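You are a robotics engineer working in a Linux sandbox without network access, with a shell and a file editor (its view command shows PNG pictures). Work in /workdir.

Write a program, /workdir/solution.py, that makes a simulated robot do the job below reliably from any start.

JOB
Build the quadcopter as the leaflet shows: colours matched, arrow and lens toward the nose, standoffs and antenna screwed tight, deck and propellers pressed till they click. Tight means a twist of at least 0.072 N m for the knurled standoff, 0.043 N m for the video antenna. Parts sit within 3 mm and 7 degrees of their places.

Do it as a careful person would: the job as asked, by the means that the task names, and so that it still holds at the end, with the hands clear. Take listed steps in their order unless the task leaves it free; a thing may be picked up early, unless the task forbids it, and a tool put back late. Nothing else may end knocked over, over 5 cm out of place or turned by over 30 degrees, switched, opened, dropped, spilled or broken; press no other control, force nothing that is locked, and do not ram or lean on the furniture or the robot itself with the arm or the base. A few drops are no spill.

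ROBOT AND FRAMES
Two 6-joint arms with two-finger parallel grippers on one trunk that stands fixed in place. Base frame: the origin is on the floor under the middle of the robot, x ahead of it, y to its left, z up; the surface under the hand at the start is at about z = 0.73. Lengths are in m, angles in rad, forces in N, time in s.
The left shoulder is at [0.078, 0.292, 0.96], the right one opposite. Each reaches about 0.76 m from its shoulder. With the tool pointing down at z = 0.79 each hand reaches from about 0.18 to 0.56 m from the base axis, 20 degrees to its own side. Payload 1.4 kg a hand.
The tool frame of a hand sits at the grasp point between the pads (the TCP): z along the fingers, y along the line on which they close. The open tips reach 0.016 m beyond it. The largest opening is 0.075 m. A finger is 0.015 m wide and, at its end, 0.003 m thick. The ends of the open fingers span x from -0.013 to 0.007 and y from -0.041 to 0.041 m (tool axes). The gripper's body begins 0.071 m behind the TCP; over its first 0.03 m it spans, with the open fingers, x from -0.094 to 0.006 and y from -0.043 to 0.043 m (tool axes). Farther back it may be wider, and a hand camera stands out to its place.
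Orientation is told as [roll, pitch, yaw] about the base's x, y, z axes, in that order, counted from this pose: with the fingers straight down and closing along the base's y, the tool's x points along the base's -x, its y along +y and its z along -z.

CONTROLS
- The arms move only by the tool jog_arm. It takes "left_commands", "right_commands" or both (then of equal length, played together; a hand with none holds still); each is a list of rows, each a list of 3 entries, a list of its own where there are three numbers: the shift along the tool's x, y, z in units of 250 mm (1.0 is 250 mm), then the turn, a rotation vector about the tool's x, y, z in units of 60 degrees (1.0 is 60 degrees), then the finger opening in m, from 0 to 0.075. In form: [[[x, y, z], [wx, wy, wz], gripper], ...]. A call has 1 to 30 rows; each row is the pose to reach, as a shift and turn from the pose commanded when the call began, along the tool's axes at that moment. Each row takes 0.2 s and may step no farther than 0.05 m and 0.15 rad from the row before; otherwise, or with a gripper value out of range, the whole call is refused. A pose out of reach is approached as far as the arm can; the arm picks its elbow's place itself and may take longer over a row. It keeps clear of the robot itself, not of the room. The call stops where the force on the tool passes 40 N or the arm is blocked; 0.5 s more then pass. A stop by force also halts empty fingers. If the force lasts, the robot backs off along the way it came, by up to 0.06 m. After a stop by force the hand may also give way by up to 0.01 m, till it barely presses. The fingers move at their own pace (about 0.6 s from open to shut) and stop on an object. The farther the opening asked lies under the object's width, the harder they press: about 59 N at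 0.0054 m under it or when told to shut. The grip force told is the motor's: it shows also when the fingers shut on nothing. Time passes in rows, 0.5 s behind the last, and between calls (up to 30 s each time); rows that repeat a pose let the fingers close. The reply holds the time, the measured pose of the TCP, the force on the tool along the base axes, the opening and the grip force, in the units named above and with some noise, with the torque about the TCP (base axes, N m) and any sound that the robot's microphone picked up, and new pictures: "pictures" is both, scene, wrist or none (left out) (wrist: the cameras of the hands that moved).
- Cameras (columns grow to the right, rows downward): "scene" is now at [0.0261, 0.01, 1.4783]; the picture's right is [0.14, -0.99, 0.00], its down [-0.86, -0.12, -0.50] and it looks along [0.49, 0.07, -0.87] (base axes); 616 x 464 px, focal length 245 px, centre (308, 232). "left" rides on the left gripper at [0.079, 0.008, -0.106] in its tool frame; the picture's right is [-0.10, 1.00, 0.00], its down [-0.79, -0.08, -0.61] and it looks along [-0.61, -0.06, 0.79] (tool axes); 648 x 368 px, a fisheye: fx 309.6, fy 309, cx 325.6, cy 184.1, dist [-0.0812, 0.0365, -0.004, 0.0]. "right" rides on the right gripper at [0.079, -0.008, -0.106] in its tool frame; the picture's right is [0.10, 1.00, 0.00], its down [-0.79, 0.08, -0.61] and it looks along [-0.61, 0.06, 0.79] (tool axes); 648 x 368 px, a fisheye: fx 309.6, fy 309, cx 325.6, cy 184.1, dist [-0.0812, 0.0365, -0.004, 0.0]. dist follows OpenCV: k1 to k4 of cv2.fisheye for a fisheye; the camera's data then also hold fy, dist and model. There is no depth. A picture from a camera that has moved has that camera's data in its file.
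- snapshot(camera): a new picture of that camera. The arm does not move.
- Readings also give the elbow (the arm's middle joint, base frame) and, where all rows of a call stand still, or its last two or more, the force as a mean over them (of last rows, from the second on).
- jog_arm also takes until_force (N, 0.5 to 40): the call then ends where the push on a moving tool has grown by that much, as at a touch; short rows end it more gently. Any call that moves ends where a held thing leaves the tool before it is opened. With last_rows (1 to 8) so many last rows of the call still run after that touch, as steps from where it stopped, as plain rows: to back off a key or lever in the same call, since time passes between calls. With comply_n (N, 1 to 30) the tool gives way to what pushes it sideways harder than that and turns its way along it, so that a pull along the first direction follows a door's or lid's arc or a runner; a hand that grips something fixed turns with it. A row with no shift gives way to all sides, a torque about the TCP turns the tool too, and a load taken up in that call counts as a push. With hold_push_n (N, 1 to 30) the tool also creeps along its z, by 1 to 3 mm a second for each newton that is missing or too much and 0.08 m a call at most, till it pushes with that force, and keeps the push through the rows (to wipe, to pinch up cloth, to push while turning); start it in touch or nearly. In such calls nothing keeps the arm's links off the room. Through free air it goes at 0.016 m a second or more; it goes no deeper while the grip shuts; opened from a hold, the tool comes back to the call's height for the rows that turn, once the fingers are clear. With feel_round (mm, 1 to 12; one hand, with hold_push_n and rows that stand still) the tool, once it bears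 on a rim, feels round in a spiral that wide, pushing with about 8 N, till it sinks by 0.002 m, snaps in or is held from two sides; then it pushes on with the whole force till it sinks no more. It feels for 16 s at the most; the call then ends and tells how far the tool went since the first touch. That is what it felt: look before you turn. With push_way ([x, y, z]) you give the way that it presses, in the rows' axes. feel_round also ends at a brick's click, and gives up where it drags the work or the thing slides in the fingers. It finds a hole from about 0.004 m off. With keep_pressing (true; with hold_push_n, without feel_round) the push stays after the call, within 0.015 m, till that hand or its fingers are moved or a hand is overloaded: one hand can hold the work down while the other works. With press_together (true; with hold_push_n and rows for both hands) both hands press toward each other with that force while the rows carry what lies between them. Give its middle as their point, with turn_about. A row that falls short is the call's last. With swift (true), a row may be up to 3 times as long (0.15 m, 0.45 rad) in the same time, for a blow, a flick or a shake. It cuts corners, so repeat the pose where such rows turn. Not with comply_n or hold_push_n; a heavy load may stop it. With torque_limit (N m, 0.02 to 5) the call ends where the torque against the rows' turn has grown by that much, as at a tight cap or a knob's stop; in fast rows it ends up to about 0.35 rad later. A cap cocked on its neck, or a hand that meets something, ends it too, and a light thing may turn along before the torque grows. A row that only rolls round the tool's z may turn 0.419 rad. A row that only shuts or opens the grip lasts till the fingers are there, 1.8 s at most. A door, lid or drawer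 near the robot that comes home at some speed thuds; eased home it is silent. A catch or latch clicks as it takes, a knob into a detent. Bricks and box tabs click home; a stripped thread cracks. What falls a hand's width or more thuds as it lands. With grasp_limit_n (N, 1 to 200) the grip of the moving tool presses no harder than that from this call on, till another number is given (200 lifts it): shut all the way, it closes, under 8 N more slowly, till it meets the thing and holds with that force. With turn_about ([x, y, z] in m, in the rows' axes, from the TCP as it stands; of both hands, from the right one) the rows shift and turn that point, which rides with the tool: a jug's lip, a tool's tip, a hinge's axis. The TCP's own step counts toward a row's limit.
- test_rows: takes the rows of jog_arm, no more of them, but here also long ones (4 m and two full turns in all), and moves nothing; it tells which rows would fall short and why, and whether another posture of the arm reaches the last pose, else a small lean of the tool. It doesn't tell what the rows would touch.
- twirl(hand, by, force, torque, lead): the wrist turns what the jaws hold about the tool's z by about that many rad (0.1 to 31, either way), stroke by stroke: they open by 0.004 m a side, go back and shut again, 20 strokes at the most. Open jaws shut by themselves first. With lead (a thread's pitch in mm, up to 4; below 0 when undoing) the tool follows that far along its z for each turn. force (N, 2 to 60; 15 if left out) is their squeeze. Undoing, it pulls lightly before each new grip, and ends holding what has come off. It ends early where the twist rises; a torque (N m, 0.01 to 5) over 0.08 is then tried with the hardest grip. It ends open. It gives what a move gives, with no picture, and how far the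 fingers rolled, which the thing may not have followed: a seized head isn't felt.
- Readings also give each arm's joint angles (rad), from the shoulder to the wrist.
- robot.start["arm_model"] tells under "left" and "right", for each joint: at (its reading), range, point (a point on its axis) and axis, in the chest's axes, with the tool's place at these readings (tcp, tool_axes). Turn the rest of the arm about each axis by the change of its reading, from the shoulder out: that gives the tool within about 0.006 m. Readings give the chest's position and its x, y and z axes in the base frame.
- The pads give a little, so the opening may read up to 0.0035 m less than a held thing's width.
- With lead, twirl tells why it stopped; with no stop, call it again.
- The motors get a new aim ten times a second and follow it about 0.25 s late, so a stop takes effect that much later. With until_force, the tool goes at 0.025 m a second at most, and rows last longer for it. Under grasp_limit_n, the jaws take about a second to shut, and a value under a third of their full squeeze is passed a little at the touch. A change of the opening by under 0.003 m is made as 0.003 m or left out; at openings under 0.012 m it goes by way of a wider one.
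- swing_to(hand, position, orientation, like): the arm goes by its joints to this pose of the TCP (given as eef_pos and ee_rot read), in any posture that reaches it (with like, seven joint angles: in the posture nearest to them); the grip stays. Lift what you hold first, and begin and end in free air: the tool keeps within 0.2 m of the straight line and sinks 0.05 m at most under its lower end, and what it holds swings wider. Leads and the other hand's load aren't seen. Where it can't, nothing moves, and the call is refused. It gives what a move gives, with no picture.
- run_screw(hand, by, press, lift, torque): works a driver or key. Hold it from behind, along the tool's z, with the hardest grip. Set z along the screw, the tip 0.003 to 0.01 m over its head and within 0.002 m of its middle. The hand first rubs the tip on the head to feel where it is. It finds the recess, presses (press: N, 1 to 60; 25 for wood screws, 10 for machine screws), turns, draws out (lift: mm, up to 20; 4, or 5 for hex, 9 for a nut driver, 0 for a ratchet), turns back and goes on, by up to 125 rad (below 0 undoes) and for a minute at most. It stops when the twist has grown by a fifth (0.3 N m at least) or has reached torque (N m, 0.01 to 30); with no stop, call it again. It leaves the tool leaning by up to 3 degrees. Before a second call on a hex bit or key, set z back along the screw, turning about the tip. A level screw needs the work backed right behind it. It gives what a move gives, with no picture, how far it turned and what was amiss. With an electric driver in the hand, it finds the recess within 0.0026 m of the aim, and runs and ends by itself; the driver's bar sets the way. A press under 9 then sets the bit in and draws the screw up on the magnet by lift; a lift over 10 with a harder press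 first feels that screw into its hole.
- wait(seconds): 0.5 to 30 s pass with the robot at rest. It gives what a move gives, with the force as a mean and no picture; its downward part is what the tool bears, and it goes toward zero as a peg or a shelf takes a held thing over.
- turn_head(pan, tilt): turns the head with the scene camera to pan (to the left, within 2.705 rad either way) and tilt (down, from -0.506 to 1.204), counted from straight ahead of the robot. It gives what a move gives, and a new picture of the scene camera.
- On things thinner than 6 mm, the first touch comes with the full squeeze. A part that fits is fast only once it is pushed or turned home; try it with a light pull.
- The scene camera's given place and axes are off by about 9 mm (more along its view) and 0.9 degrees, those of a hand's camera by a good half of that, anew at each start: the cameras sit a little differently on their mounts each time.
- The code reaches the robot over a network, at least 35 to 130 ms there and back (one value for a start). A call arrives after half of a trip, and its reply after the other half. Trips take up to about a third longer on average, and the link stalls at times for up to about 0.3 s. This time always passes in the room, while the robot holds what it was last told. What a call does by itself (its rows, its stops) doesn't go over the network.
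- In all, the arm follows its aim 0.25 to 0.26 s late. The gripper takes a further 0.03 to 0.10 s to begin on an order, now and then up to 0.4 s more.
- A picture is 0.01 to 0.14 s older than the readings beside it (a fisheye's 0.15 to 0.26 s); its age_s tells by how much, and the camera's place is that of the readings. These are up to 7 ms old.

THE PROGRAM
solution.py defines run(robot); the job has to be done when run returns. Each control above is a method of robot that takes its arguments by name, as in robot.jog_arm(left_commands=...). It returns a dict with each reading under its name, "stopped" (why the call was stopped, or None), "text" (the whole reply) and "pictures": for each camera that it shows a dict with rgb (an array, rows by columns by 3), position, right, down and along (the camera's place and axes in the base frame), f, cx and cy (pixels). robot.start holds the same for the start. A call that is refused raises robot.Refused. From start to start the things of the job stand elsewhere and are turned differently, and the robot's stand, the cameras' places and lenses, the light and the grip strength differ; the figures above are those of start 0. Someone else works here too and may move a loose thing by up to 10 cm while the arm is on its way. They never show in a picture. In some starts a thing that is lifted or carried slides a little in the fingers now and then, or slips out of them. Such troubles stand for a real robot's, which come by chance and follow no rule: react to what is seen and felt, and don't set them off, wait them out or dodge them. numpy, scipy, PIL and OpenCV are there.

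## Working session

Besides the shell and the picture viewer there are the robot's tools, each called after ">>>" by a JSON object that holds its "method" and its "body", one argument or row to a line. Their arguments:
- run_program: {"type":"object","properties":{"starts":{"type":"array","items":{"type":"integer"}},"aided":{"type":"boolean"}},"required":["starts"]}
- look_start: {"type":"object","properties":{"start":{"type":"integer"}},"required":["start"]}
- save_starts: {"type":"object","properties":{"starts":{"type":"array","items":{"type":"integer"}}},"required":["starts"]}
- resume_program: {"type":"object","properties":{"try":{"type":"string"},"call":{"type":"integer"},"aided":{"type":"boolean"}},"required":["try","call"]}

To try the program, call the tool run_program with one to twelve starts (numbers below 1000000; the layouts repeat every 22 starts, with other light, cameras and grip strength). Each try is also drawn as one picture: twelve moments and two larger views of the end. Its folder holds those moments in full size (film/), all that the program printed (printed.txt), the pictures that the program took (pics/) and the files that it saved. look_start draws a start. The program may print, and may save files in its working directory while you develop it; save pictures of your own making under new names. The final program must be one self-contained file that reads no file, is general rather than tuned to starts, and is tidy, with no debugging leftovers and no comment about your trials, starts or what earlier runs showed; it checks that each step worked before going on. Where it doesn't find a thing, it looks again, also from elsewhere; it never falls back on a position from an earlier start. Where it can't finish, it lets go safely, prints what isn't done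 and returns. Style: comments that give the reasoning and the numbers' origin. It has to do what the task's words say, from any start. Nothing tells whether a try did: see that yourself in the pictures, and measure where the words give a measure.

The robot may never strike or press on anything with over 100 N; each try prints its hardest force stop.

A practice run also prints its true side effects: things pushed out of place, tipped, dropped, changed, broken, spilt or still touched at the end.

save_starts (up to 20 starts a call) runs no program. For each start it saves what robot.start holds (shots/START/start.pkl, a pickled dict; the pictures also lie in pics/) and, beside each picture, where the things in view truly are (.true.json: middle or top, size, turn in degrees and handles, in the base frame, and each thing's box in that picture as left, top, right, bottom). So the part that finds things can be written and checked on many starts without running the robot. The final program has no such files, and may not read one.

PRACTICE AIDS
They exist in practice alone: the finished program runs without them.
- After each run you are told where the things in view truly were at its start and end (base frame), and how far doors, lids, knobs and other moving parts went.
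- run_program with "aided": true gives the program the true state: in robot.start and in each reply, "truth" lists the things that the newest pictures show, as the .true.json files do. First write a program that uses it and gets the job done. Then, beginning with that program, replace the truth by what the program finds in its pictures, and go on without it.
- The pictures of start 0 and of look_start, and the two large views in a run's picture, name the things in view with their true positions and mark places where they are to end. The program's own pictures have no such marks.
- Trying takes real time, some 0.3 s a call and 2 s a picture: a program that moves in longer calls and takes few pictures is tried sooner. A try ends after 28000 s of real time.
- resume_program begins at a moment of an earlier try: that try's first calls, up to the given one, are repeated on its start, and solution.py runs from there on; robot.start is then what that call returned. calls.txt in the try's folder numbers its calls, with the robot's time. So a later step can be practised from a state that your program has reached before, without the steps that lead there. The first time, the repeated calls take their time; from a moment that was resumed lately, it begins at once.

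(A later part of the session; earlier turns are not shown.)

```bash
cd /workdir && cat src/g_find.py src/h_ground.py src/i_grips.py
```

```text
# ---------------------------------------------------------------------------
# Finding things: the pictures are laid over each other on a chart of the table,
# each shape's view from above is tried all over it, and the best places are
# checked by fitting the shape's edges.
# ---------------------------------------------------------------------------

CELL = 0.003
LEVELS = np.array([0, 8, 16, 24, 36, 60]) * MM


def heights(shape, T, x, y):
    """The height and paint of a shape's top at these places; -1 and 0 beside it."""
    eye = apply(T, shape.middle) + 8 * UP
    rays = unit(np.stack([x - eye[0], y - eye[1], np.full(x.shape, -8.0)], axis=-1)).reshape(-1, 3)
    depth, paint, _ = cast([(shape, T)], eye, rays)
    return np.where(depth < 9, eye[2] + depth * rays[:, 2], -1).reshape(x.shape), paint.reshape(x.shape)


def resting(shape, R):
    """The pose so turned with its middle over the origin and its lowest point at z = 0."""
    middle = R @ shape.middle
    return pose(R, (-middle[0], -middle[1], -(shape.corners @ R[2]).min()))


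def pattern(shape, T):
    """For each paint seen from above, and for the table around: points on it, their levels, and its weight."""
    fine = max(0.0015, shape.radius / 50)
    x, y = np.meshgrid(*[np.arange(-shape.radius - 0.012, shape.radius + 0.012, fine)] * 2, indexing="ij")
    z, paint = heights(shape, T, x, y)
    beside = cv2.distanceTransform((z < 0).astype(np.uint8), cv2.DIST_L2, 3) * fine
    groups = []
    for k in np.unique(paint):
        mask = (paint == k) & (z < 0.09) if k else (beside > 0.004) & (beside < 0.006 + fine)
        inner = cv2.erode(mask.astype(np.uint8), np.ones((2, 2), np.uint8)) > 0
        if not k or inner.sum() * fine ** 2 > 20e-6:
            i = np.flatnonzero(inner if k else mask)
            weight = len(i) ** 0.25
            i = i[np.argsort(np.arange(len(i)) * 0.618034 % 1)[:36]]
            groups.append((k, np.c_[x.flat[i], y.flat[i]], np.abs(z.flat[i][:, None] - LEVELS).argmin(axis=1), weight))
    return groups


class Chart:
    def __init__(self, pictures, low=(0.08, -0.72), high=(1.04, 0.72)):
        self.x, self.y = np.meshgrid(*[np.arange(a, b, CELL, dtype=np.float32) for a, b in zip(low, high)], indexing="ij")
        self.views, self.sights, self.layers = [], {}, {}
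        self.beyond = np.zeros(self.x.shape, bool)
        for picture in pictures:
            picture.recall()
            self.views.append((picture, picture.back.astype(np.float32), picture.free()))

    def layer(self, paint, level):
        """How surely each cell has that paint at that level. Near views count most."""
        if level not in self.sights:
            points = np.dstack([self.x, self.y, np.full_like(self.x, TABLE + LEVELS[level])])
            self.sights[level] = []
            for picture, back, free in self.views:
                P = cv2.transform(points, back[:3])
                uv = picture.lens.project(P).astype(np.float32)
                weight = picture.lens.shows(uv) * sample(free, uv, cv2.INTER_NEAREST) * (0.16 / (P * P).sum(axis=2)) ** 3
                self.sights[level].append((picture, uv, weight))
        if (paint, level) not in self.layers:
            total = sum(weight * sample(picture.likeness(paint), uv) for picture, uv, weight in self.sights[level])
            self.layers[paint, level] = (total + 0.005) / (sum(weight for _, _, weight in self.sights[level]) + 0.025)
        return self.layers[paint, level]

    def taken(self, things):
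        mask = np.zeros(self.x.shape, np.uint8)
        for thing in things:
            for hull in thing.shape.hulls:
                cells = (apply(thing.pose, hull)[:, 1::-1] - (self.y[0, 0], self.x[0, 0])) / CELL
                cv2.fillConvexPoly(mask, cv2.convexHull(np.rint(cells).astype(np.int32)), 1)
        return cv2.dilate(mask, np.ones((3, 3), np.uint8)) > 0

    def bound(self, table):
        reach = SHAPES["table"].high + 0.005
        self.beyond = (np.abs(self.x - table[0]) > reach[0]) | (np.abs(self.y - table[1]) > reach[1])

    def places(self, kind, R, known, count):
        """The best few (score, pose) for that kind, lying so turned, where no known thing is."""
        shape = SHAPES[kind]
        rest = resting(shape, R)
        groups, taken = pattern(shape, rest), self.taken(known)
        main = max(groups[1:], key=lambda group: group[3])[0]
        pad = int(shape.radius / CELL) + 6
        stacks, possible = [], np.pad(np.ones(taken.shape, bool), pad)
        for paint, points, levels, _ in groups:
            used, levels[:] = np.unique(levels, return_inverse=True)
            if paint:
                stack = [np.where(taken | self.beyond, 0.2, self.layer(paint, level)) for level in used]
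            else:
                stack = [np.where(taken | self.beyond, 0.6, np.minimum(self.layer(0, 0), 1.1 - self.layer(main, 0)))]
            stacks.append(np.pad(np.array(stack, np.float32), ((0, 0), (pad, pad), (pad, pad))))
            reach = 2 * int(np.linalg.norm(points, axis=1).min() / CELL) + 5
            possible &= cv2.dilate(stacks[-1].max(axis=0), np.ones((reach, reach), np.uint8)) > 0.4
        cells = np.flatnonzero(possible)
        period = 2 * np.pi / (SYMMETRY.get(kind, 1) if R[2, 2] > 0.9 else 1)
        yaws = np.arange(0, period, min(0.005 / shape.radius, 0.2))
        scores = np.zeros((len(yaws), len(cells)), np.float32)
        for (_, points, levels, weight), stack in zip(groups, stacks):
            for score, yaw in zip(scores, yaws):
                offsets = np.rint(points @ rot_z(yaw)[:2, :2].T / CELL).astype(int) @ (stack.shape[2], 1) + levels * stack[0].size
                score += weight * np.log(sum(stack.take(cells + offset) for offset in offsets) / len(offsets) + 0.05)
        scores = np.exp(scores / sum(group[3] for group in groups)) - 0.05
        at = np.c_[np.unravel_index(cells, possible.shape)] * CELL + (self.x[0, 0], self.y[0, 0]) - pad * CELL
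        best, found = scores.max(axis=0), []
        while len(found) < count and len(cells) and best.max() > 0.3:
            i = best.argmax()
            found.append((best[i], pose(rot_z(yaws[scores[:, i].argmax()]), (*at[i], TABLE)) @ rest))
            best[np.linalg.norm(at - at[i], axis=1) < 0.008 + shape.radius / 4] = 0
        return found

    def table(self):
        """The middle of the table's top: where a rectangle of its size has its colour inside its rim but not outside."""
        bare = self.layer(0, 0)
        size, band = np.rint((SHAPES["table"].high - SHAPES["table"].low)[:2] / CELL).astype(int), 6
        rim = np.zeros(size + 2 * band, np.float32)
        rim[band:-band] = rim[:, band:-band] = -1
        rim[band:-band, band:-band] = 1
        rim[2 * band:-2 * band, 2 * band:-2 * band] = 0
        i = np.unravel_index(cv2.filter2D(bare - 0.5, -1, rim, borderType=cv2.BORDER_CONSTANT).argmax(), bare.shape)
        return np.array([self.x[i], self.y[i], TABLE])


def find_leaflet(pictures):
    """The pose at which the leaflet's figures are darkest against its blank spots."""
    spots = np.array([(0, y, z) for y, z in FIGURES + BLANKS]) @ LEAFLET_LEAN.T * MM
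    best, reach = np.array([0.66, 0.0, 0.0]), np.array([0.2, 0.28, 0.5])
    for counts in ((41, 57, 17), (9, 9, 9)):
        tries = best + reach * np.stack(np.meshgrid(*[np.linspace(-1, 1, n) for n in counts]), axis=-1).reshape(-1, 3)
        c, s = np.cos(tries[:, 2:]), np.sin(tries[:, 2:])
        points = np.dstack([tries[:, :1] + c * spots[:, 0] - s * spots[:, 1], tries[:, 1:2] + s * spots[:, 0] + c * spots[:, 1],
                            TABLE + 0 * c + spots[:, 2]]).astype(np.float32).reshape(counts[0], -1, 3)
        total, weight = 0, 0.3
        for picture in pictures:
            picture.recall()
            if picture.camera[0, 2] > 0.4 and picture.eye[0] > 0.2:
                uv = picture.lens.project(cv2.transform(points, picture.back[:3]))
                seen = picture.lens.shows(uv) * sample(picture.free(), uv, cv2.INTER_NEAREST)
                darkness = cv2.GaussianBlur(picture.level, (0, 0), 12) - cv2.GaussianBlur(picture.level, (0, 0), 3)
                total, weight = total + seen * np.clip(sample(darkness, uv), -0.08, 0.15), weight + seen
        darkness = (total / weight).reshape(len(tries), -1)
        score = darkness[:, :len(FIGURES)].mean(axis=1) - darkness[:, len(FIGURES):].mean(axis=1)
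        best, reach = tries[score.argmax()], 3 * reach / counts
    return pose(rot_z(best[2]), (*best[:2], TABLE))


# ---------------------------------------------------------------------------
# Room for the hands. The table is a map of heights, so a hand that clears it at
# the bottom of its way also clears it all the way straight down and up.
# ---------------------------------------------------------------------------

def hand_skin():
    """Points on the hand with the side of their finger (or 0) and their distance from the tips, sparser with that."""
    body = [box(-94, 7, -44, 44, -101, -61, ""), rod(-44, 0, 30, -140, -101, ""), box(0, 70, -12, 12, -123, -107, ""),
            turned(box(-16, 16, -25, 25, -16, 16, ""), rot_y(-38 * DEG), (84, 0, -113))]
    random, found = np.random.default_rng(0), []
    for side, solids in ((1, finger_solids(1)), (-1, finger_solids(-1)), (0, body)):
        shape = Shape([(points, "finger") for points, _ in solids])
        faces = np.vstack([points[ConvexHull(points).simplices] for points, _ in solids]) * MM
        points = np.vstack([shape.corners, shape.points, *(random.dirichlet(np.ones(3), 60) @ faces)])
        while len(points):
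            away = norm(points[0] - (0, 0, 0.016))
            found.append((*points[0], side, away))
            points = points[np.linalg.norm(points - points[0], axis=1) > 0.0017 + 0.11 * away]
    return np.array(found)


SKIN = hand_skin()
CLEARANCES = np.array([0.8, 1.6, 2.6, 4, 6, 9, 13, 18, 24]) * MM
CRAMPED = np.array([np.inf, 7, 3.5, 1.6, 0.7, 0.25, 0])  # the cost of passing only so many of these clearances


def disc(radius):
    x = np.arange(-int(radius), int(radius) + 1)
    return (np.hypot(x, x[:, None]) <= radius).astype(np.uint8)


class Ground:
    """Heights over the table in tenths of a mm, on cells of 1 mm."""

    def __init__(self, pieces, low, high):
        self.low = np.array(low, float)
        self.top = np.zeros(np.rint((high - self.low) / MM).astype(int), np.uint16)
        self.wide = None
        for shape, T in pieces:
            corners = apply(T, shape.corners)[:, :2]
            a, b = self.cells(corners.min(axis=0)), np.add(self.cells(corners.max(axis=0)), 1)
            x, y = np.meshgrid(*[self.low[k] + np.arange(a[k], b[k]) * MM for k in (0, 1)], indexing="ij")
            self.fill((slice(a[0], b[0]), slice(a[1], b[1])), heights(shape, T, x, y)[0])

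    def cells(self, points):
        return tuple(np.clip(((points[..., k] - float(self.low[k])) * 1000 + 0.5).astype(np.int32), 0, self.top.shape[k] - 1) for k in (0, 1))

    def fill(self, where, z):
        self.top[where] = np.maximum(self.top[where], (z - TABLE) * 1e4)

    def wall_in(self, table):
        """A wall may stand at the table's right edge, and other furniture a little beyond its left one."""
        half = SHAPES["table"].high[1]
        self.fill(np.s_[:, :self.cells(table - half + 0.003)[1]], 2.0)
        self.fill(np.s_[:, self.cells(table + half + 0.13)[1]:], TABLE + 0.15)

    def widen(self):
        """The map widened by each clearance, and raised by a part of it."""
        layers, top, done = [], self.top, 0
        for r in CLEARANCES / MM:
            top = cv2.dilate(self.top, disc(r + 0.3)) if r < 5 else cv2.dilate(top, disc(r - done))
            layers.append(top + (top > 0) * np.uint16(4 * r))
            done = r
        self.wide = np.array(layers).ravel()
        self.widest = cv2.dilate(self.top, np.ones((2 * int(BALLS[0] / MM) + 13,) * 2, np.uint8))

    def passes(self, points, away):
        """How many clearances each set of points passes. Points far from the fingertips, whose place is
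        less sure, begin at a wider one."""
        if self.wide is None:
            self.widen()
        i, j = self.cells(points)
        index = i * self.top.shape[1] + j + (np.digitize(away, (0.022, 0.045, 0.075)) * self.top.size).astype(np.int32)
        z = (points[..., 2] - TABLE) * 1e4
        passed, left = np.zeros(len(points), int), np.arange(len(points))
        for k in range(len(CRAMPED) - 1, 0, -1):
            clear = (self.wide.take(index[left] + (k - 1) * self.top.size) <= z[left]).all(axis=1)
            passed[left[clear]], left = k, left[~clear]
        return passed

    def cramp(self, poses, gaps):
        """The cost of the hand's lack of room at each pose."""
        cost = np.zeros(len(poses))
        for k in range(0, len(poses), 500):
            T, gap = poses[k:k + 500].astype(np.float32), np.broadcast_to(gaps, len(poses))[k:k + 500]
            points = np.c_[SKIN[:, :3], np.ones(len(SKIN)), SKIN[:, 3]].astype(np.float32) @ np.concatenate(
                [T[:, :3].transpose(0, 2, 1), (T[:, :3, 1] * gap[:, None] / 2)[:, None].astype(np.float32)], axis=1)
            points[..., 2] -= 0.03 * np.maximum(SKIN[:, 4] - 0.01, 0)
            lowest = points[..., 2].min(axis=1) - TABLE
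            cost[k:k + 500] = np.inf
            above = np.flatnonzero(lowest > 0)
            cost[k + above] = CRAMPED[self.passes(points[above], SKIN[:, 4])] + 0.8 * np.exp(-lowest[above] / 0.0015)
        return cost

    def bars(self, balls):
        """Whether the links and motors of each arm come too near."""
        if self.wide is None:
            self.widen()
        return (self.widest[self.cells(balls[..., 4:12, :])] > (balls[..., 4:12, 2] - BALLS[0] - TABLE) * 1e4).any(axis=-1)

    def room(self):
        """From each cell to the nearest that isn't bare."""
        return cv2.distanceTransform((self.top == 0).astype(np.uint8), cv2.DIST_L2, 3) * MM


def strain(hand, q, spare=0.04):
    """The cost of postures near the joints' ends, infinite where they leave less than spare or the arm meets itself.
    The elbow is kept from straightening and folding, and the fourth joint from where it sticks."""
    low, high = JOINT_LOW.copy(), JOINT_HIGH + 0 * q
    low[2], high[..., 2], high[..., 3] = 0.42, 2.54, np.clip(1.34 + 0.3 * (q[..., 2] - 0.8), 1.34, 1.46)
    margin = np.minimum(q - low, high - q) - spare
    balls = hand.arm.balls(q)
    apart = distances(balls[..., :8, :], balls[..., 12:14, :]).min(axis=(-1, -2)) - 0.085 - spare / 4
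    cost = 1.5 * (np.maximum(1 - margin / 0.25, 0) ** 2).sum(axis=-1) + 1.5 * np.maximum(1 - apart / 0.04, 0) ** 2
    return np.where((margin.min(axis=-1) < 0) | (apart < 0), np.inf, cost)


def between_arms(balls, others):
    """The room between two arms."""
    return (distances(balls[..., 7:, :], others[..., 4:, :]) - BALLS[7:, None] - BALLS[4:]).min(axis=(-1, -2))


# ---------------------------------------------------------------------------
# The ways to hold each thing, and the ways it can lie.
# ---------------------------------------------------------------------------

def across_y(width, x0, x1, z0, z1):
    """Two faces for the pads: the pose of a rectangle midway between them, its size, and their distance (mm)."""
    return [(pose(None, np.array([(x0 + x1) / 2, 0, (z0 + z1) / 2]) * MM), (x1 - x0, z1 - z0), width)]


def spun(pinches, turn, x=0):
    return [(pose(rot_z(turn), (x * MM, 0, 0)) @ T, size, width) for T, size, width in pinches]


def across_x(*numbers):
    return spun(across_y(*numbers), np.pi / 2)


def all_round(width, z0, z1, x=0):
    return [pinch for k in range(8) for pinch in spun(across_y(width, -1.5, 1.5, z0, z1), k * np.pi / 8, x)]


def square(width, z0, z1):
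    return across_y(width, -width / 2, width / 2, z0, z1) + across_x(width, -width / 2, width / 2, z0, z1)


PINCHES = {
    "frame": across_x(64, -34, 34, BED - 3, BED) + across_x(29, 47, 73, BED, BED + 9) + across_x(33, -65, -43, BED, BED + 8),
    "clamp plate": square(58, 0, 3),
    "standoff": all_round(12, 0, 30) + [(pose(rot_x(np.pi / 2), (0, 0, 18 * MM)), (7, 7), 36)],
    "power board": square(36, 0, 8.8),
    "flight controller": square(36, 0, 11.5),
    "receiver": across_y(16, -13, 13, 0, 19) + across_x(26, -8, 8, 0, 19),
    "nose camera": across_x(22, -11, 11, 0, 22.4),
    "antenna": all_round(16, 50, 66),
    "deck": across_x(37.6, -34, 34, 3, 12.6) + across_y(68, -18, 18, 3, 12.6),
    "battery": across_x(30, -28, 28, 1.6, 25.7) + across_y(60, -13, 13, 1.6, 25.7),
}
for _colour in ("red", "blue"):
    PINCHES[_colour + " arm"] = across_y(15.9, 42, 71, BED, BED + 5.2) + all_round(27.4, 24, 37, MOTOR)
    PINCHES[_colour + " propeller"] = all_round(13.1, 0, 12)
PAD_MIDDLE = np.array([-0.0015, 0, 0.010])  # of the circle that fits into the end of a pad
SPARE = 0.0035  # between an open finger and the thing


def centre_of_mass(shape):
    return np.average(shape.middles, axis=0, weights=[ConvexHull(points).volume for points, _ in shape.solids])


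@lru_cache(None)
def grips(kind):
    """The tool's poses in the thing's axes, the widths, and the costs. A grip is the better the more
    of the pads it uses, against turning too, and the nearer it is to the middle of the weight."""
    x, z = (v.ravel() for v in np.meshgrid(np.arange(-25, 6, 1.0), np.arange(-8.5, 16, 1.0)))
    pad = np.c_[x, 0 * x, z][x > -7.4 - 0.736 * (16 - z)] * MM - PAD_MIDDLE
    leans = np.array([rot_y(k * 7.5 * DEG) @ DOWN @ flip for k in range(48) for flip in (np.eye(3), rot_z(np.pi))])
    weight, found, known = centre_of_mass(SHAPES[kind]), [], {}
    for T, size, width in PINCHES[kind]:
        if size not in known:
            half = np.array(size) / 2
            u = np.linspace(-1, 1, 2 * int(min(half[0] / 4, 3)) + 3) * (half[0] - 2) if half[0] > 4 else (-4.6, -3.3, 0, 3.3, 4.6)
            v = np.linspace(-half[1] + min(6.3, half[1] * 4), half[1] + 4.8, 5 + int(half[1] / 2))
            spots = np.array([(a, 0, b) for a in u for b in v]) * MM
            on = (pad @ leans.transpose(0, 2, 1))[:, None] + spots[:, None]
            inside = (np.abs(on[..., ::2]) < half * MM).all(axis=-1)
            area = inside.sum(axis=-1)
            # On a narrow face the pad needn't reach beyond the middle.
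            i, j = np.nonzero((area >= 12) & ((half[0] > 4) | (np.outer(leans[:, 0, 2], spots[:, 0]) < -0.3 * np.abs(spots[:, 0]) + 1e-9)))
            on, inside, area = on[i, j], inside[i, j, :, None], area[i, j]
            middle = (on * inside).sum(axis=1) / area[:, None]
            lever_arm = np.sqrt((((on - middle[:, None]) * inside) ** 2).sum(axis=(1, 2)) / area)
            known[size] = pose(leans[i], spots[j] - leans[i] @ PAD_MIDDLE), middle, 25 / area + 0.003 / lever_arm
        poses, middle, cost = known[size]
        off = np.linalg.norm(apply(T, middle) - weight, axis=1)
        found.append((T @ poses, np.full(len(cost), width * MM), cost + off / 0.04 + (size[0] < 8 and width > 20) * 3))
    return [np.concatenate(column) for column in zip(*found)]


@lru_cache(None)
def rests(kind):
    """The turns in which the thing lies stably, the most upright first: on those faces of its hull that its weight is over."""
    shape = SHAPES[kind]
    hull, weight = ConvexHull(shape.corners), centre_of_mass(shape)
    normals, offsets = hull.equations[:, :3], hull.equations[:, 3]
    feet = weight - normals * (normals @ weight + offsets)[:, None]
    stable = (feet @ normals.T + offsets).max(axis=1) < 1e-6
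    areas = np.linalg.norm(np.cross(*np.diff(shape.corners[hull.simplices], axis=1).transpose(1, 0, 2)), axis=1)
    areas = (normals @ normals.T > 0.9995) @ areas
    downs = []
    for i in np.argsort(-areas):
        if stable[i] and areas[i] > areas.max() / 8 and all((spins(kind) @ normals[i] @ down).max() < np.cos(20 * DEG) for down in downs):
            downs.append(normals[i])
    return [swing(down, -UP) if down[2] < 0.999 else rot_x(np.pi) for down in sorted(downs, key=lambda down: down[2])]
```

```bash
cd /workdir && cat src/j_world.py src/k_plan.py
```

```text
# ---------------------------------------------------------------------------
# What is known of the hands and the things.
# ---------------------------------------------------------------------------

STILL = np.zeros((6, 6))


def evidence(S, information, pull):
    """The log likelihood of a measurement of errors with the covariance S."""
    A = np.eye(6) + S @ information
    return (pull @ np.linalg.solve(A, S @ pull) - np.linalg.slogdet(A)[1]) / 2


def spins(kind):
    """The turns about its z that leave a thing the same."""
    return rot_z(np.linspace(0, 2 * np.pi, SYMMETRY.get(kind, 1), endpoint=False))


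class World:
    def __init__(self, arms):
        self.belief = Belief()
        self.hands = [Hand(self.belief, arm) for arm in arms]
        self.things = [Thing(self.belief, kind) for kind, count in KINDS.items() for _ in range(count)]
        self.frame, self.leaflet = self.all("frame")[0], Thing(self.belief, "leaflet")
        self.table = self.site = None

    def all(self, kind):
        return [thing for thing in self.things if thing.kind == kind]

    def known(self, *but):
        return [thing for thing in self.things + [self.leaflet] if thing.found and thing not in but]

    def other(self, hand):
        return self.hands[hand is self.hands[0]]

    def ground(self, *but):
        half = SHAPES["table"].high[:2] + (0.1, 0.15)
        ground = Ground([piece for thing in self.known(*but) for piece in thing.pieces()], self.table[:2] - half, self.table[:2] + half)
        ground.wall_in(self.table)
        return ground

    def fit(self, body, picture, pieces, others, slack, maybe=STILL):
        """Fits the pieces, which move with the body, and takes the result in if it is good.
        maybe: how far the body would have gone if something has moved it."""
        T = body.pose
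        H = body.motion(T[:3, 3]) - picture.hand.camera.motion(T[:3, 3])
        S = H @ self.belief.P @ H.T
        fit = Fit(picture, pieces, others, T, S + slack + maybe)
        if fit.quality > GOOD:
            # Shapes and lenses aren't exact, however many edge points there are.
            sight = fit.edges.points.mean(axis=0) - picture.eye
            floor = spread(0.1, 0.1, 0.25, 0.25)
            floor[:3, :3] += np.outer(sight, sight) * 0.004 ** 2
            less = np.linalg.inv(np.eye(6) + fit.information @ floor)
            measured = less @ fit.information, less @ fit.pull
            fit.shifted = evidence(S + maybe, *measured) > evidence(S, *measured) + 1
            if fit.shifted:
                body.loosen(maybe)
            self.belief.update(H, *measured)
        return fit

    def observe_fingers(self, picture):
        picture.recall()
        hand = picture.hand
        others = [piece for thing in self.known() if norm(thing.middle - hand.pose[:3, 3]) < 0.12 for piece in thing.pieces()]
        return self.fit(hand, picture, hand.pieces()[:2], hand.pieces()[2:] + others, spread(0.5, 0.5, 0.1, 0.1))

    def observe(self, thing, picture, maybe=STILL):
        """The frame is fitted along with all that is built on it."""
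        picture.recall()
        along = [other for other in self.known(thing) if other.built and thing is self.frame]
        near = [other for other in self.known(thing, *along)
                if norm(other.middle - thing.middle) < other.shape.radius + thing.shape.radius + 0.06]
        others = [piece for body in near + [picture.hand] for piece in body.pieces()] + picture.beside
        pieces = [piece for body in [thing] + along for piece in body.pieces()]
        return self.fit(thing, picture, pieces, others, spread(0.5, 0.5, 0.3, 0.3), maybe)

    def views(self, thing, pictures):
        """The pictures that show most of the thing from near enough, the best first."""
        points = apply(thing.pose, thing.shape.points[thing.shape.rank < 40 / len(thing.shape.rank)])
        worth = []
        for picture in pictures:
            picture.recall()
            uv = picture.project(points[None])
            share = (picture.lens.shows(uv) * sample(picture.free(), uv, cv2.INTER_NEAREST)).mean()
            distance = norm(picture.eye - thing.middle)
            worth.append(share / distance ** 2 if share > 0.45 and distance < 0.55 + thing.shape.radius else 0)
        return [pictures[i] for i in np.argsort(worth)[::-1] if worth[i]]

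    def appraise(self, thing, T, covariance, pictures):
        """Tries the thing at T, and tells how well the best of these pictures bear that out."""
        thing.put(thing.parent, T, covariance)
        views = self.views(thing, pictures)[:3] if len(pictures) > 1 else pictures
        qualities = sorted(self.observe(thing, picture).quality for picture in views)[-2:]
        return np.mean(qualities) if qualities else 0.0

    def choose(self, thing, poses, covariance, pictures, sure=1.0, least=GOOD):
        """Puts the thing at the one of these poses that the pictures show best, if any is good."""
        before, best, quality = self.belief.save(), None, least
        for T in poses:
            self.belief.restore(before)
            appraised = self.appraise(thing, T, covariance, pictures)
            if appraised > quality:
                best, quality = self.belief.save(), appraised
            if quality > sure:
                break
        self.belief.restore(best or before)
        return quality if best else 0.0

    def search(self, thing, chart, turns=None, count=8):
        """Looks all over the chart for the thing, lying in one of the given ways."""
        pictures, known = [view[0] for view in chart.views], [other for other in self.known(thing) if other.kind not in FIXED]
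        usual = rests(thing.kind)[thing.kind == "standoff"]
        places = sorted((place for R in turns or [usual] for place in chart.places(thing.kind, R, known, count)), key=lambda place: -place[0])
        poses = [T for score, T in places[:count] if score > places[0][0] - 0.2]
        covariance = spread(3, 3, 3, 4) if len(pictures) > 1 else spread(20, 0.5, 0.7, 6)
        thing.parent = None
        thing.quality = self.choose(thing, poses, covariance, pictures, 0.7)
        thing.found = thing.quality > 0
        if thing.found and thing.kind in LOOKALIKES:
            self.tell_apart(thing, covariance, pictures)
        return thing.found

    def tell_apart(self, thing, covariance, pictures):
        """Which of the ways round that look nearly alike it lies."""
        centre = pose(None, thing.shape.middle)
        poses = [thing.pose @ centre @ pose(R) @ inv(centre) for R in [np.eye(3)] + LOOKALIKES[thing.kind]]
        return self.choose(thing, poses, covariance, pictures)

    def overlapping(self, thing):
        """The other things that are over or under this one."""
        x, y, _ = apply(thing.pose, thing.shape.points[thing.shape.rank < 150 / len(thing.shape.rank)]).T
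        return [other for other in self.known(thing) if norm(other.middle - thing.middle) < other.shape.radius + thing.shape.radius
                and (heights(other.shape, other.pose, x, y)[0] > 0).any()]

    def lay(self, thing):
        """A thing that seems to rest on the bare table in one of its stable ways does so exactly."""
        T = thing.pose
        downs = np.vstack([spins(thing.kind) @ -R[2] for R in rests(thing.kind)])
        down = downs[np.argmin(downs @ T[2, :3])]
        height = ((thing.shape.corners - thing.shape.middle) @ down).max()
        miss = np.r_[TABLE + height - thing.middle[2], vector_of(swing(T[:3, :3] @ down, -UP))[:2]]
        H, noise = thing.motion(thing.middle)[2:5], np.diag(np.array([0.3 * MM, 0.3 * DEG, 0.3 * DEG]) ** 2)
        if miss @ np.linalg.solve(H @ self.belief.P @ H.T + 9 * noise, miss) < 20 and not self.overlapping(thing):
            self.belief.update(H, np.linalg.inv(noise), np.linalg.solve(noise, miss))

    def calibrate(self, pictures):
        """Sets the hands' errors by things that are easy to tell and lie flat, found in single pictures."""
        for hand in self.hands:
            cells = []
            for picture in pictures:
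                if picture.hand is hand:
                    picture.recall()
                    cells.append(picture.small[picture.bare(0.33, 0.62, 0.42)])
            cells = np.vstack(cells)
            hand.white = np.median(cells / cells.mean(axis=1, keepdims=True), axis=0).astype(np.float32)
        for picture in pictures:
            picture.recall()
            self.observe_fingers(picture.develop())
            chart, seen = None, 0
            for thing in sorted(self.things, key=lambda thing: not thing.found):
                if thing.found:
                    seen += bool(self.views(thing, [picture])) and self.observe(thing, picture).quality > GOOD
                elif thing.kind in LANDMARKS and seen < 3:
                    chart = chart or Chart([picture], picture.eye[:2] - (0.15, 0.33), picture.eye[:2] + (0.4, 0.33))
                    seen += self.search(thing, chart, count=1)

    def take_stock(self, pictures):
        self.calibrate(pictures)
        chart = Chart(pictures)
        self.table = chart.table()
        chart.bound(self.table)
        for thing in self.things:
            thing.found = False
        self.leaflet.put(None, find_leaflet(pictures), STILL)
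        self.leaflet.found = True
        for thing in self.things:
            self.search(thing, chart)
        for thing in self.known(self.leaflet):
            self.lay(thing)


# ---------------------------------------------------------------------------
# Plans: which hand and grip, where to set a thing down in between, where to build.
# ---------------------------------------------------------------------------

HOVER = 0.045  # a hand looks from this far above where it is to go
RELEASE = 0.0016  # between a finger and the thing that it lets go


def leaning(poses):
    """The cost of a hand's lean, and of one finger standing lower than the other."""
    lean, roll = np.arccos(np.clip(-poses[..., 2, 2], -1, 1)), np.arcsin(np.minimum(np.abs(poses[..., 2, 1]), 1))
    cost = (np.maximum(lean - 10 * DEG, 0) / (30 * DEG)) ** 2 + (roll / (16 * DEG)) ** 2
    return np.where((lean < 64 * DEG) & (roll < 40 * DEG), cost, np.inf)


def best_few(costs, count):
    i = np.argsort(costs)[:count]
    return i[np.isfinite(costs[i])]


def footprint():
    """Points all over the frame with its arms on, and where the fingers will hold these."""
    arms = [(r, w) for r in range(45, 141, 12) for w in (-8, 8)] + [(MOTOR, 15), (MOTOR, -15), (58, 18), (58, -18)]
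    body = [(x, y) for x in (-18, 0, 18) for y in range(-88, 80, 11)] + [(x, y) for x in (-36, 36) for y in (-24, -8, 8, 24)]
    flat = np.vstack([body] + [np.array(arms) @ rot_z(a)[:2, :2].T for a in DIAGONALS])
    return np.c_[flat, np.zeros(len(flat))] * MM


FOOTPRINT = footprint()


def rooms(world, sites, things):
    """How far the quadcopter, built at each site, stays from each of the things."""
    cells = None
    for thing in things:
        ground = Ground(thing.pieces(), (0.1, -0.35), (0.7, 0.35))
        if cells is None:
            cells = ground.cells(FOOTPRINT @ sites[:, :3, :3].transpose(0, 2, 1) + sites[:, None, :3, 3])
        yield ground.room()[cells].min(axis=1) if ground.top.any() else np.ones(len(sites))


def choose_sites(world):
    """Poses for the frame and their costs: clear of what is fixed, with few things to be put aside, with the
    screws where the right hand can turn them upright (0.47 m from its shoulder) and the motors in the left's reach."""
    x, y, yaw = (v.ravel() for v in np.meshgrid(np.arange(0.29, 0.455, 0.01), np.arange(-0.15, 0.125, 0.01), np.arange(36) * 10 * DEG))
    sites = np.concatenate([world.frame.pose[None], pose(rot_z(yaw), np.c_[x, y, TABLE + 0 * x])])
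    cost = np.r_[0, np.full(len(x), 1.0)]
    screws, motors = CORNERS + [(0, -79)], [(MOTOR * np.cos(a), MOTOR * np.sin(a)) for a in DIAGONALS]
    for hand, points, far, scale in ((world.hands[1], screws, 0.41, 0.025), (world.hands[0], motors, 0.5, 0.05)):
        at = (sites[:, :2, :2] @ np.transpose(points) * MM).transpose(0, 2, 1) + sites[:, None, :2, 3]
        reach = np.linalg.norm(at - hand.arm.base[:2], axis=2)
        cost += ((np.maximum(reach - far, 0) / scale) ** 2).max(axis=1) + ((np.maximum(0.3 - reach, 0) / 0.04) ** 2).max(axis=1)
    cost += (np.maximum(world.table[0] - SHAPES["table"].high[0] + 0.04 - at[..., 0].min(axis=1), 0) / 0.01) ** 2
    keep = np.r_[0, np.flatnonzero(cost < 16)]
    sites, cost, things = sites[keep], cost[keep], world.known(world.frame)
    for thing, room in zip(things, rooms(world, sites, things)):
        if thing.kind in FIXED + ("antenna",):
            cost += np.where(room < 0.006, np.inf, 3 * np.maximum(1 - room / (0.08 if thing is world.leaflet else 0.03), 0) ** 2)
        else:
            cost += np.clip((0.03 - room) / 0.018, 0, 1) ** 2 * 1.5
    chosen = [0]
    for i in best_few(cost, 3000):
        if len(chosen) < 12 and all(abs(wrap(yaw_of(sites[i]) - yaw_of(sites[k]))) > 15 * DEG for k in chosen[1:]):
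            chosen.append(i)
    return sites[chosen], cost[chosen]


class Plan:
    def __init__(self, cost=np.inf, hand=None, grip=None, width=None, goal=None, number=None):
        """goal: where this grip takes the thing; number: which of the targets that is, or None for a stop on the way."""
        self.cost, self.hand, self.grip, self.width, self.goal, self.number = cost, hand, grip, width, goal, number


class Planner:
    """Weighs all the grips on one thing."""

    def __init__(self, world, thing, shunned=()):
        """shunned: (hand, tool pose) that have failed."""
        self.world, self.thing, self.shunned = world, thing, shunned
        self.grips, self.widths, self.costs = grips(thing.kind)
        self.ground = world.ground(thing)
        own = self.costs + self.alone(thing.pose)
        self.starts = {hand: self.reach(hand, thing.pose[None], own, SPARE)[0] for hand in world.hands}

    def alone(self, T):
        """The costs that the thing's own shape and its tilt give the grips."""
        tools, middle = T @ self.grips, apply(T, self.thing.shape.middle)[:2]
        cost = leaning(tools)
        i = np.flatnonzero(np.isfinite(cost))
        cost[i] += 0.3 * Ground([(self.thing.shape, T)], middle - 0.15, middle + 0.15).cramp(tools[i], self.widths[i] + 2 * SPARE)
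        return cost

    def posture(self, hand, tools):
        q, other = hand.joints_for(tools), self.world.other(hand).arm
        cost = strain(hand, q)
        i = np.flatnonzero(np.isfinite(cost))
        balls = hand.arm.balls(q[i])
        cost[i] = np.maximum(cost[i], strain(hand, hand.joints_for(raised(tools[i], HOVER))))
        cost[i[self.ground.bars(balls) | (between_arms(balls, other.balls(other.parked)) < 0.01)]] = np.inf
        for failed, T in self.shunned:
            if failed is hand:
                near = (np.linalg.norm(tools[:, :3, 3] - T[:3, 3], axis=1) < 0.04) * (tools[:, :3, :3] * T[:3, :3]).sum(axis=(1, 2))
                cost += 4 * np.exp((near - 3) / 0.15)
        return cost

    def reach(self, hand, poses, costs, spare, within=np.inf):
        """The costs, with those of taking each grip on the thing at each of the poses. The best postures have their
        room checked first, and no more once they can't come within so much of the best."""
        i = np.flatnonzero(np.isfinite(costs))
        tools = (poses[:, None] @ self.grips[i]).reshape(-1, 4, 4)
        rough = np.tile(costs[i], len(poses)) + self.posture(hand, tools)
        order, full = best_few(rough, 15000), np.full(len(rough), np.inf)
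        for k in range(0, len(order), 500):
            j = order[k:k + 500]
            if full.min() + within < rough[j[0]]:
                break
            full[j] = rough[j] + self.ground.cramp(tools[j], self.widths[i[j % len(i)]] + 2 * spare)
        result = np.full((len(poses), len(costs)), np.inf)
        result[:, i] = full.reshape(len(poses), len(i))
        return result

    def best(self, costs, goals, numbers):
        """The cheapest plan, from each hand's costs by goal and grip."""
        hand = min(costs, key=lambda hand: costs[hand].min())
        k, g = np.unravel_index(costs[hand].argmin(), costs[hand].shape)
        return Plan(costs[hand][k, g], hand, self.grips[g], self.widths[g], goals[k], numbers[k])

    def spots(self):
        """Free places on the table, away from where the quadcopter is built."""
        ground, room = self.ground, self.thing.shape.radius
        free = ground.room()[::10, ::10]
        at = np.dstack(np.meshgrid(*[ground.low[k] + np.arange(free.shape[k]) * 0.01 for k in (0, 1)], indexing="ij"))
        free = np.minimum(free, (SHAPES["table"].high[:2] - np.abs(at - self.world.table[:2])).min(axis=2) - 0.01)
        if self.world.site is not None:
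            site = apply(self.world.site, FOOTPRINT)[:, :2]
            free = np.minimum(free, distances(at, site).min(axis=2) - 0.01)
        reach = np.array([np.abs(np.linalg.norm(at - hand.arm.base[:2], axis=2) - 0.37) for hand in self.world.hands])
        cost = np.where(free > room + 0.008, np.maximum(room + 0.05 - free, 0) / 0.02 + (reach.min(axis=0) / 0.1) ** 2
                        + reach.max(axis=0) / 0.15 + np.linalg.norm(at - self.thing.middle[:2], axis=2), np.inf)
        spots = []
        while len(spots) < 7 and np.isfinite(cost.min()):
            spots.append(at.reshape(-1, 2)[cost.argmin()])
            cost[np.linalg.norm(at - spots[-1], axis=2) < 0.07] = np.inf
        return spots

    def by_way_of(self, R, ends):
        """The best plan to set the thing down so turned. ends: each hand's costs of the grips at the targets."""
        rest = resting(self.thing.shape, R)
        stops = np.array([pose(rot_z(k * np.pi / 6), (*spot, TABLE)) @ rest for spot in self.spots() for k in range(12)])
        if not len(stops):
            return Plan()
        own = self.alone(stops[0])

        def there(costs, spare):
            few = {hand: np.where(np.isin(np.arange(len(own)), best_few(costs[hand] + own, 800)[::8]), costs[hand] + own, np.inf) for hand in costs}
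            return {hand: self.reach(hand, stops, few[hand], spare) for hand in costs}

        # Where no grip leads on to a target, a stop that is more upright and nearer is still a step ahead.
        onward = np.full(len(stops), 25 + 10 * np.arccos(np.clip(R[2, 2], -1, 1))) if ends else np.zeros(len(stops))
        for costs in there(ends, SPARE).values():
            onward = np.minimum(onward, costs.min(axis=1))
        return self.best({hand: costs + onward[:, None] + 3 for hand, costs in there(self.starts, RELEASE).items()}, stops, [None] * len(stops))

    def rests(self):
        """The ways in which the thing can lie, each as near to its present turn as its symmetry allows."""
        return [max(R @ spins(self.thing.kind), key=lambda R: R[2] @ self.thing.pose[2, :3]) for R in rests(self.thing.kind)]

    def aside(self):
        """A plan to put the thing out of the way as it lies."""
        return self.by_way_of(max(self.rests(), key=lambda R: R[2] @ self.thing.pose[2, :3]), {})

    def onto(self, targets, extra=0, upright=False):
        """A plan to take the thing to one of the targets, or a step toward it. upright: with the tool along its axis."""
        own = self.alone(targets[0])
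        if upright:
            own[self.grips[:, 2, 2] > -0.9999] = np.inf
        extra, numbers = np.reshape(extra, (-1, 1)), range(len(targets))
        plan = self.best({hand: self.reach(hand, targets, start + own, RELEASE, 0) + extra for hand, start in self.starts.items()}, targets, numbers)
        if plan.cost > 12:
            ends = {hand: (self.reach(hand, targets, self.costs + own, RELEASE, 1) + extra).min(axis=0) for hand in self.starts}
            for k, R in enumerate(self.rests()):
                if k == 1:  # from here on, a grip that sets the thing upright somewhere is good enough
                    righting = self.costs + self.alone(raised(resting(self.thing.shape, rests(self.thing.kind)[0]), TABLE)) + 8
                    ends = {hand: np.minimum(costs, righting) for hand, costs in ends.items()}
                if R[2, 2] > min(self.thing.pose[2, 2], 0.9) - 0.3 and plan.cost > 12 + 12 * (k > 0):
                    plan = min(plan, self.by_way_of(R, ends), key=lambda plan: plan.cost)
        return plan
```

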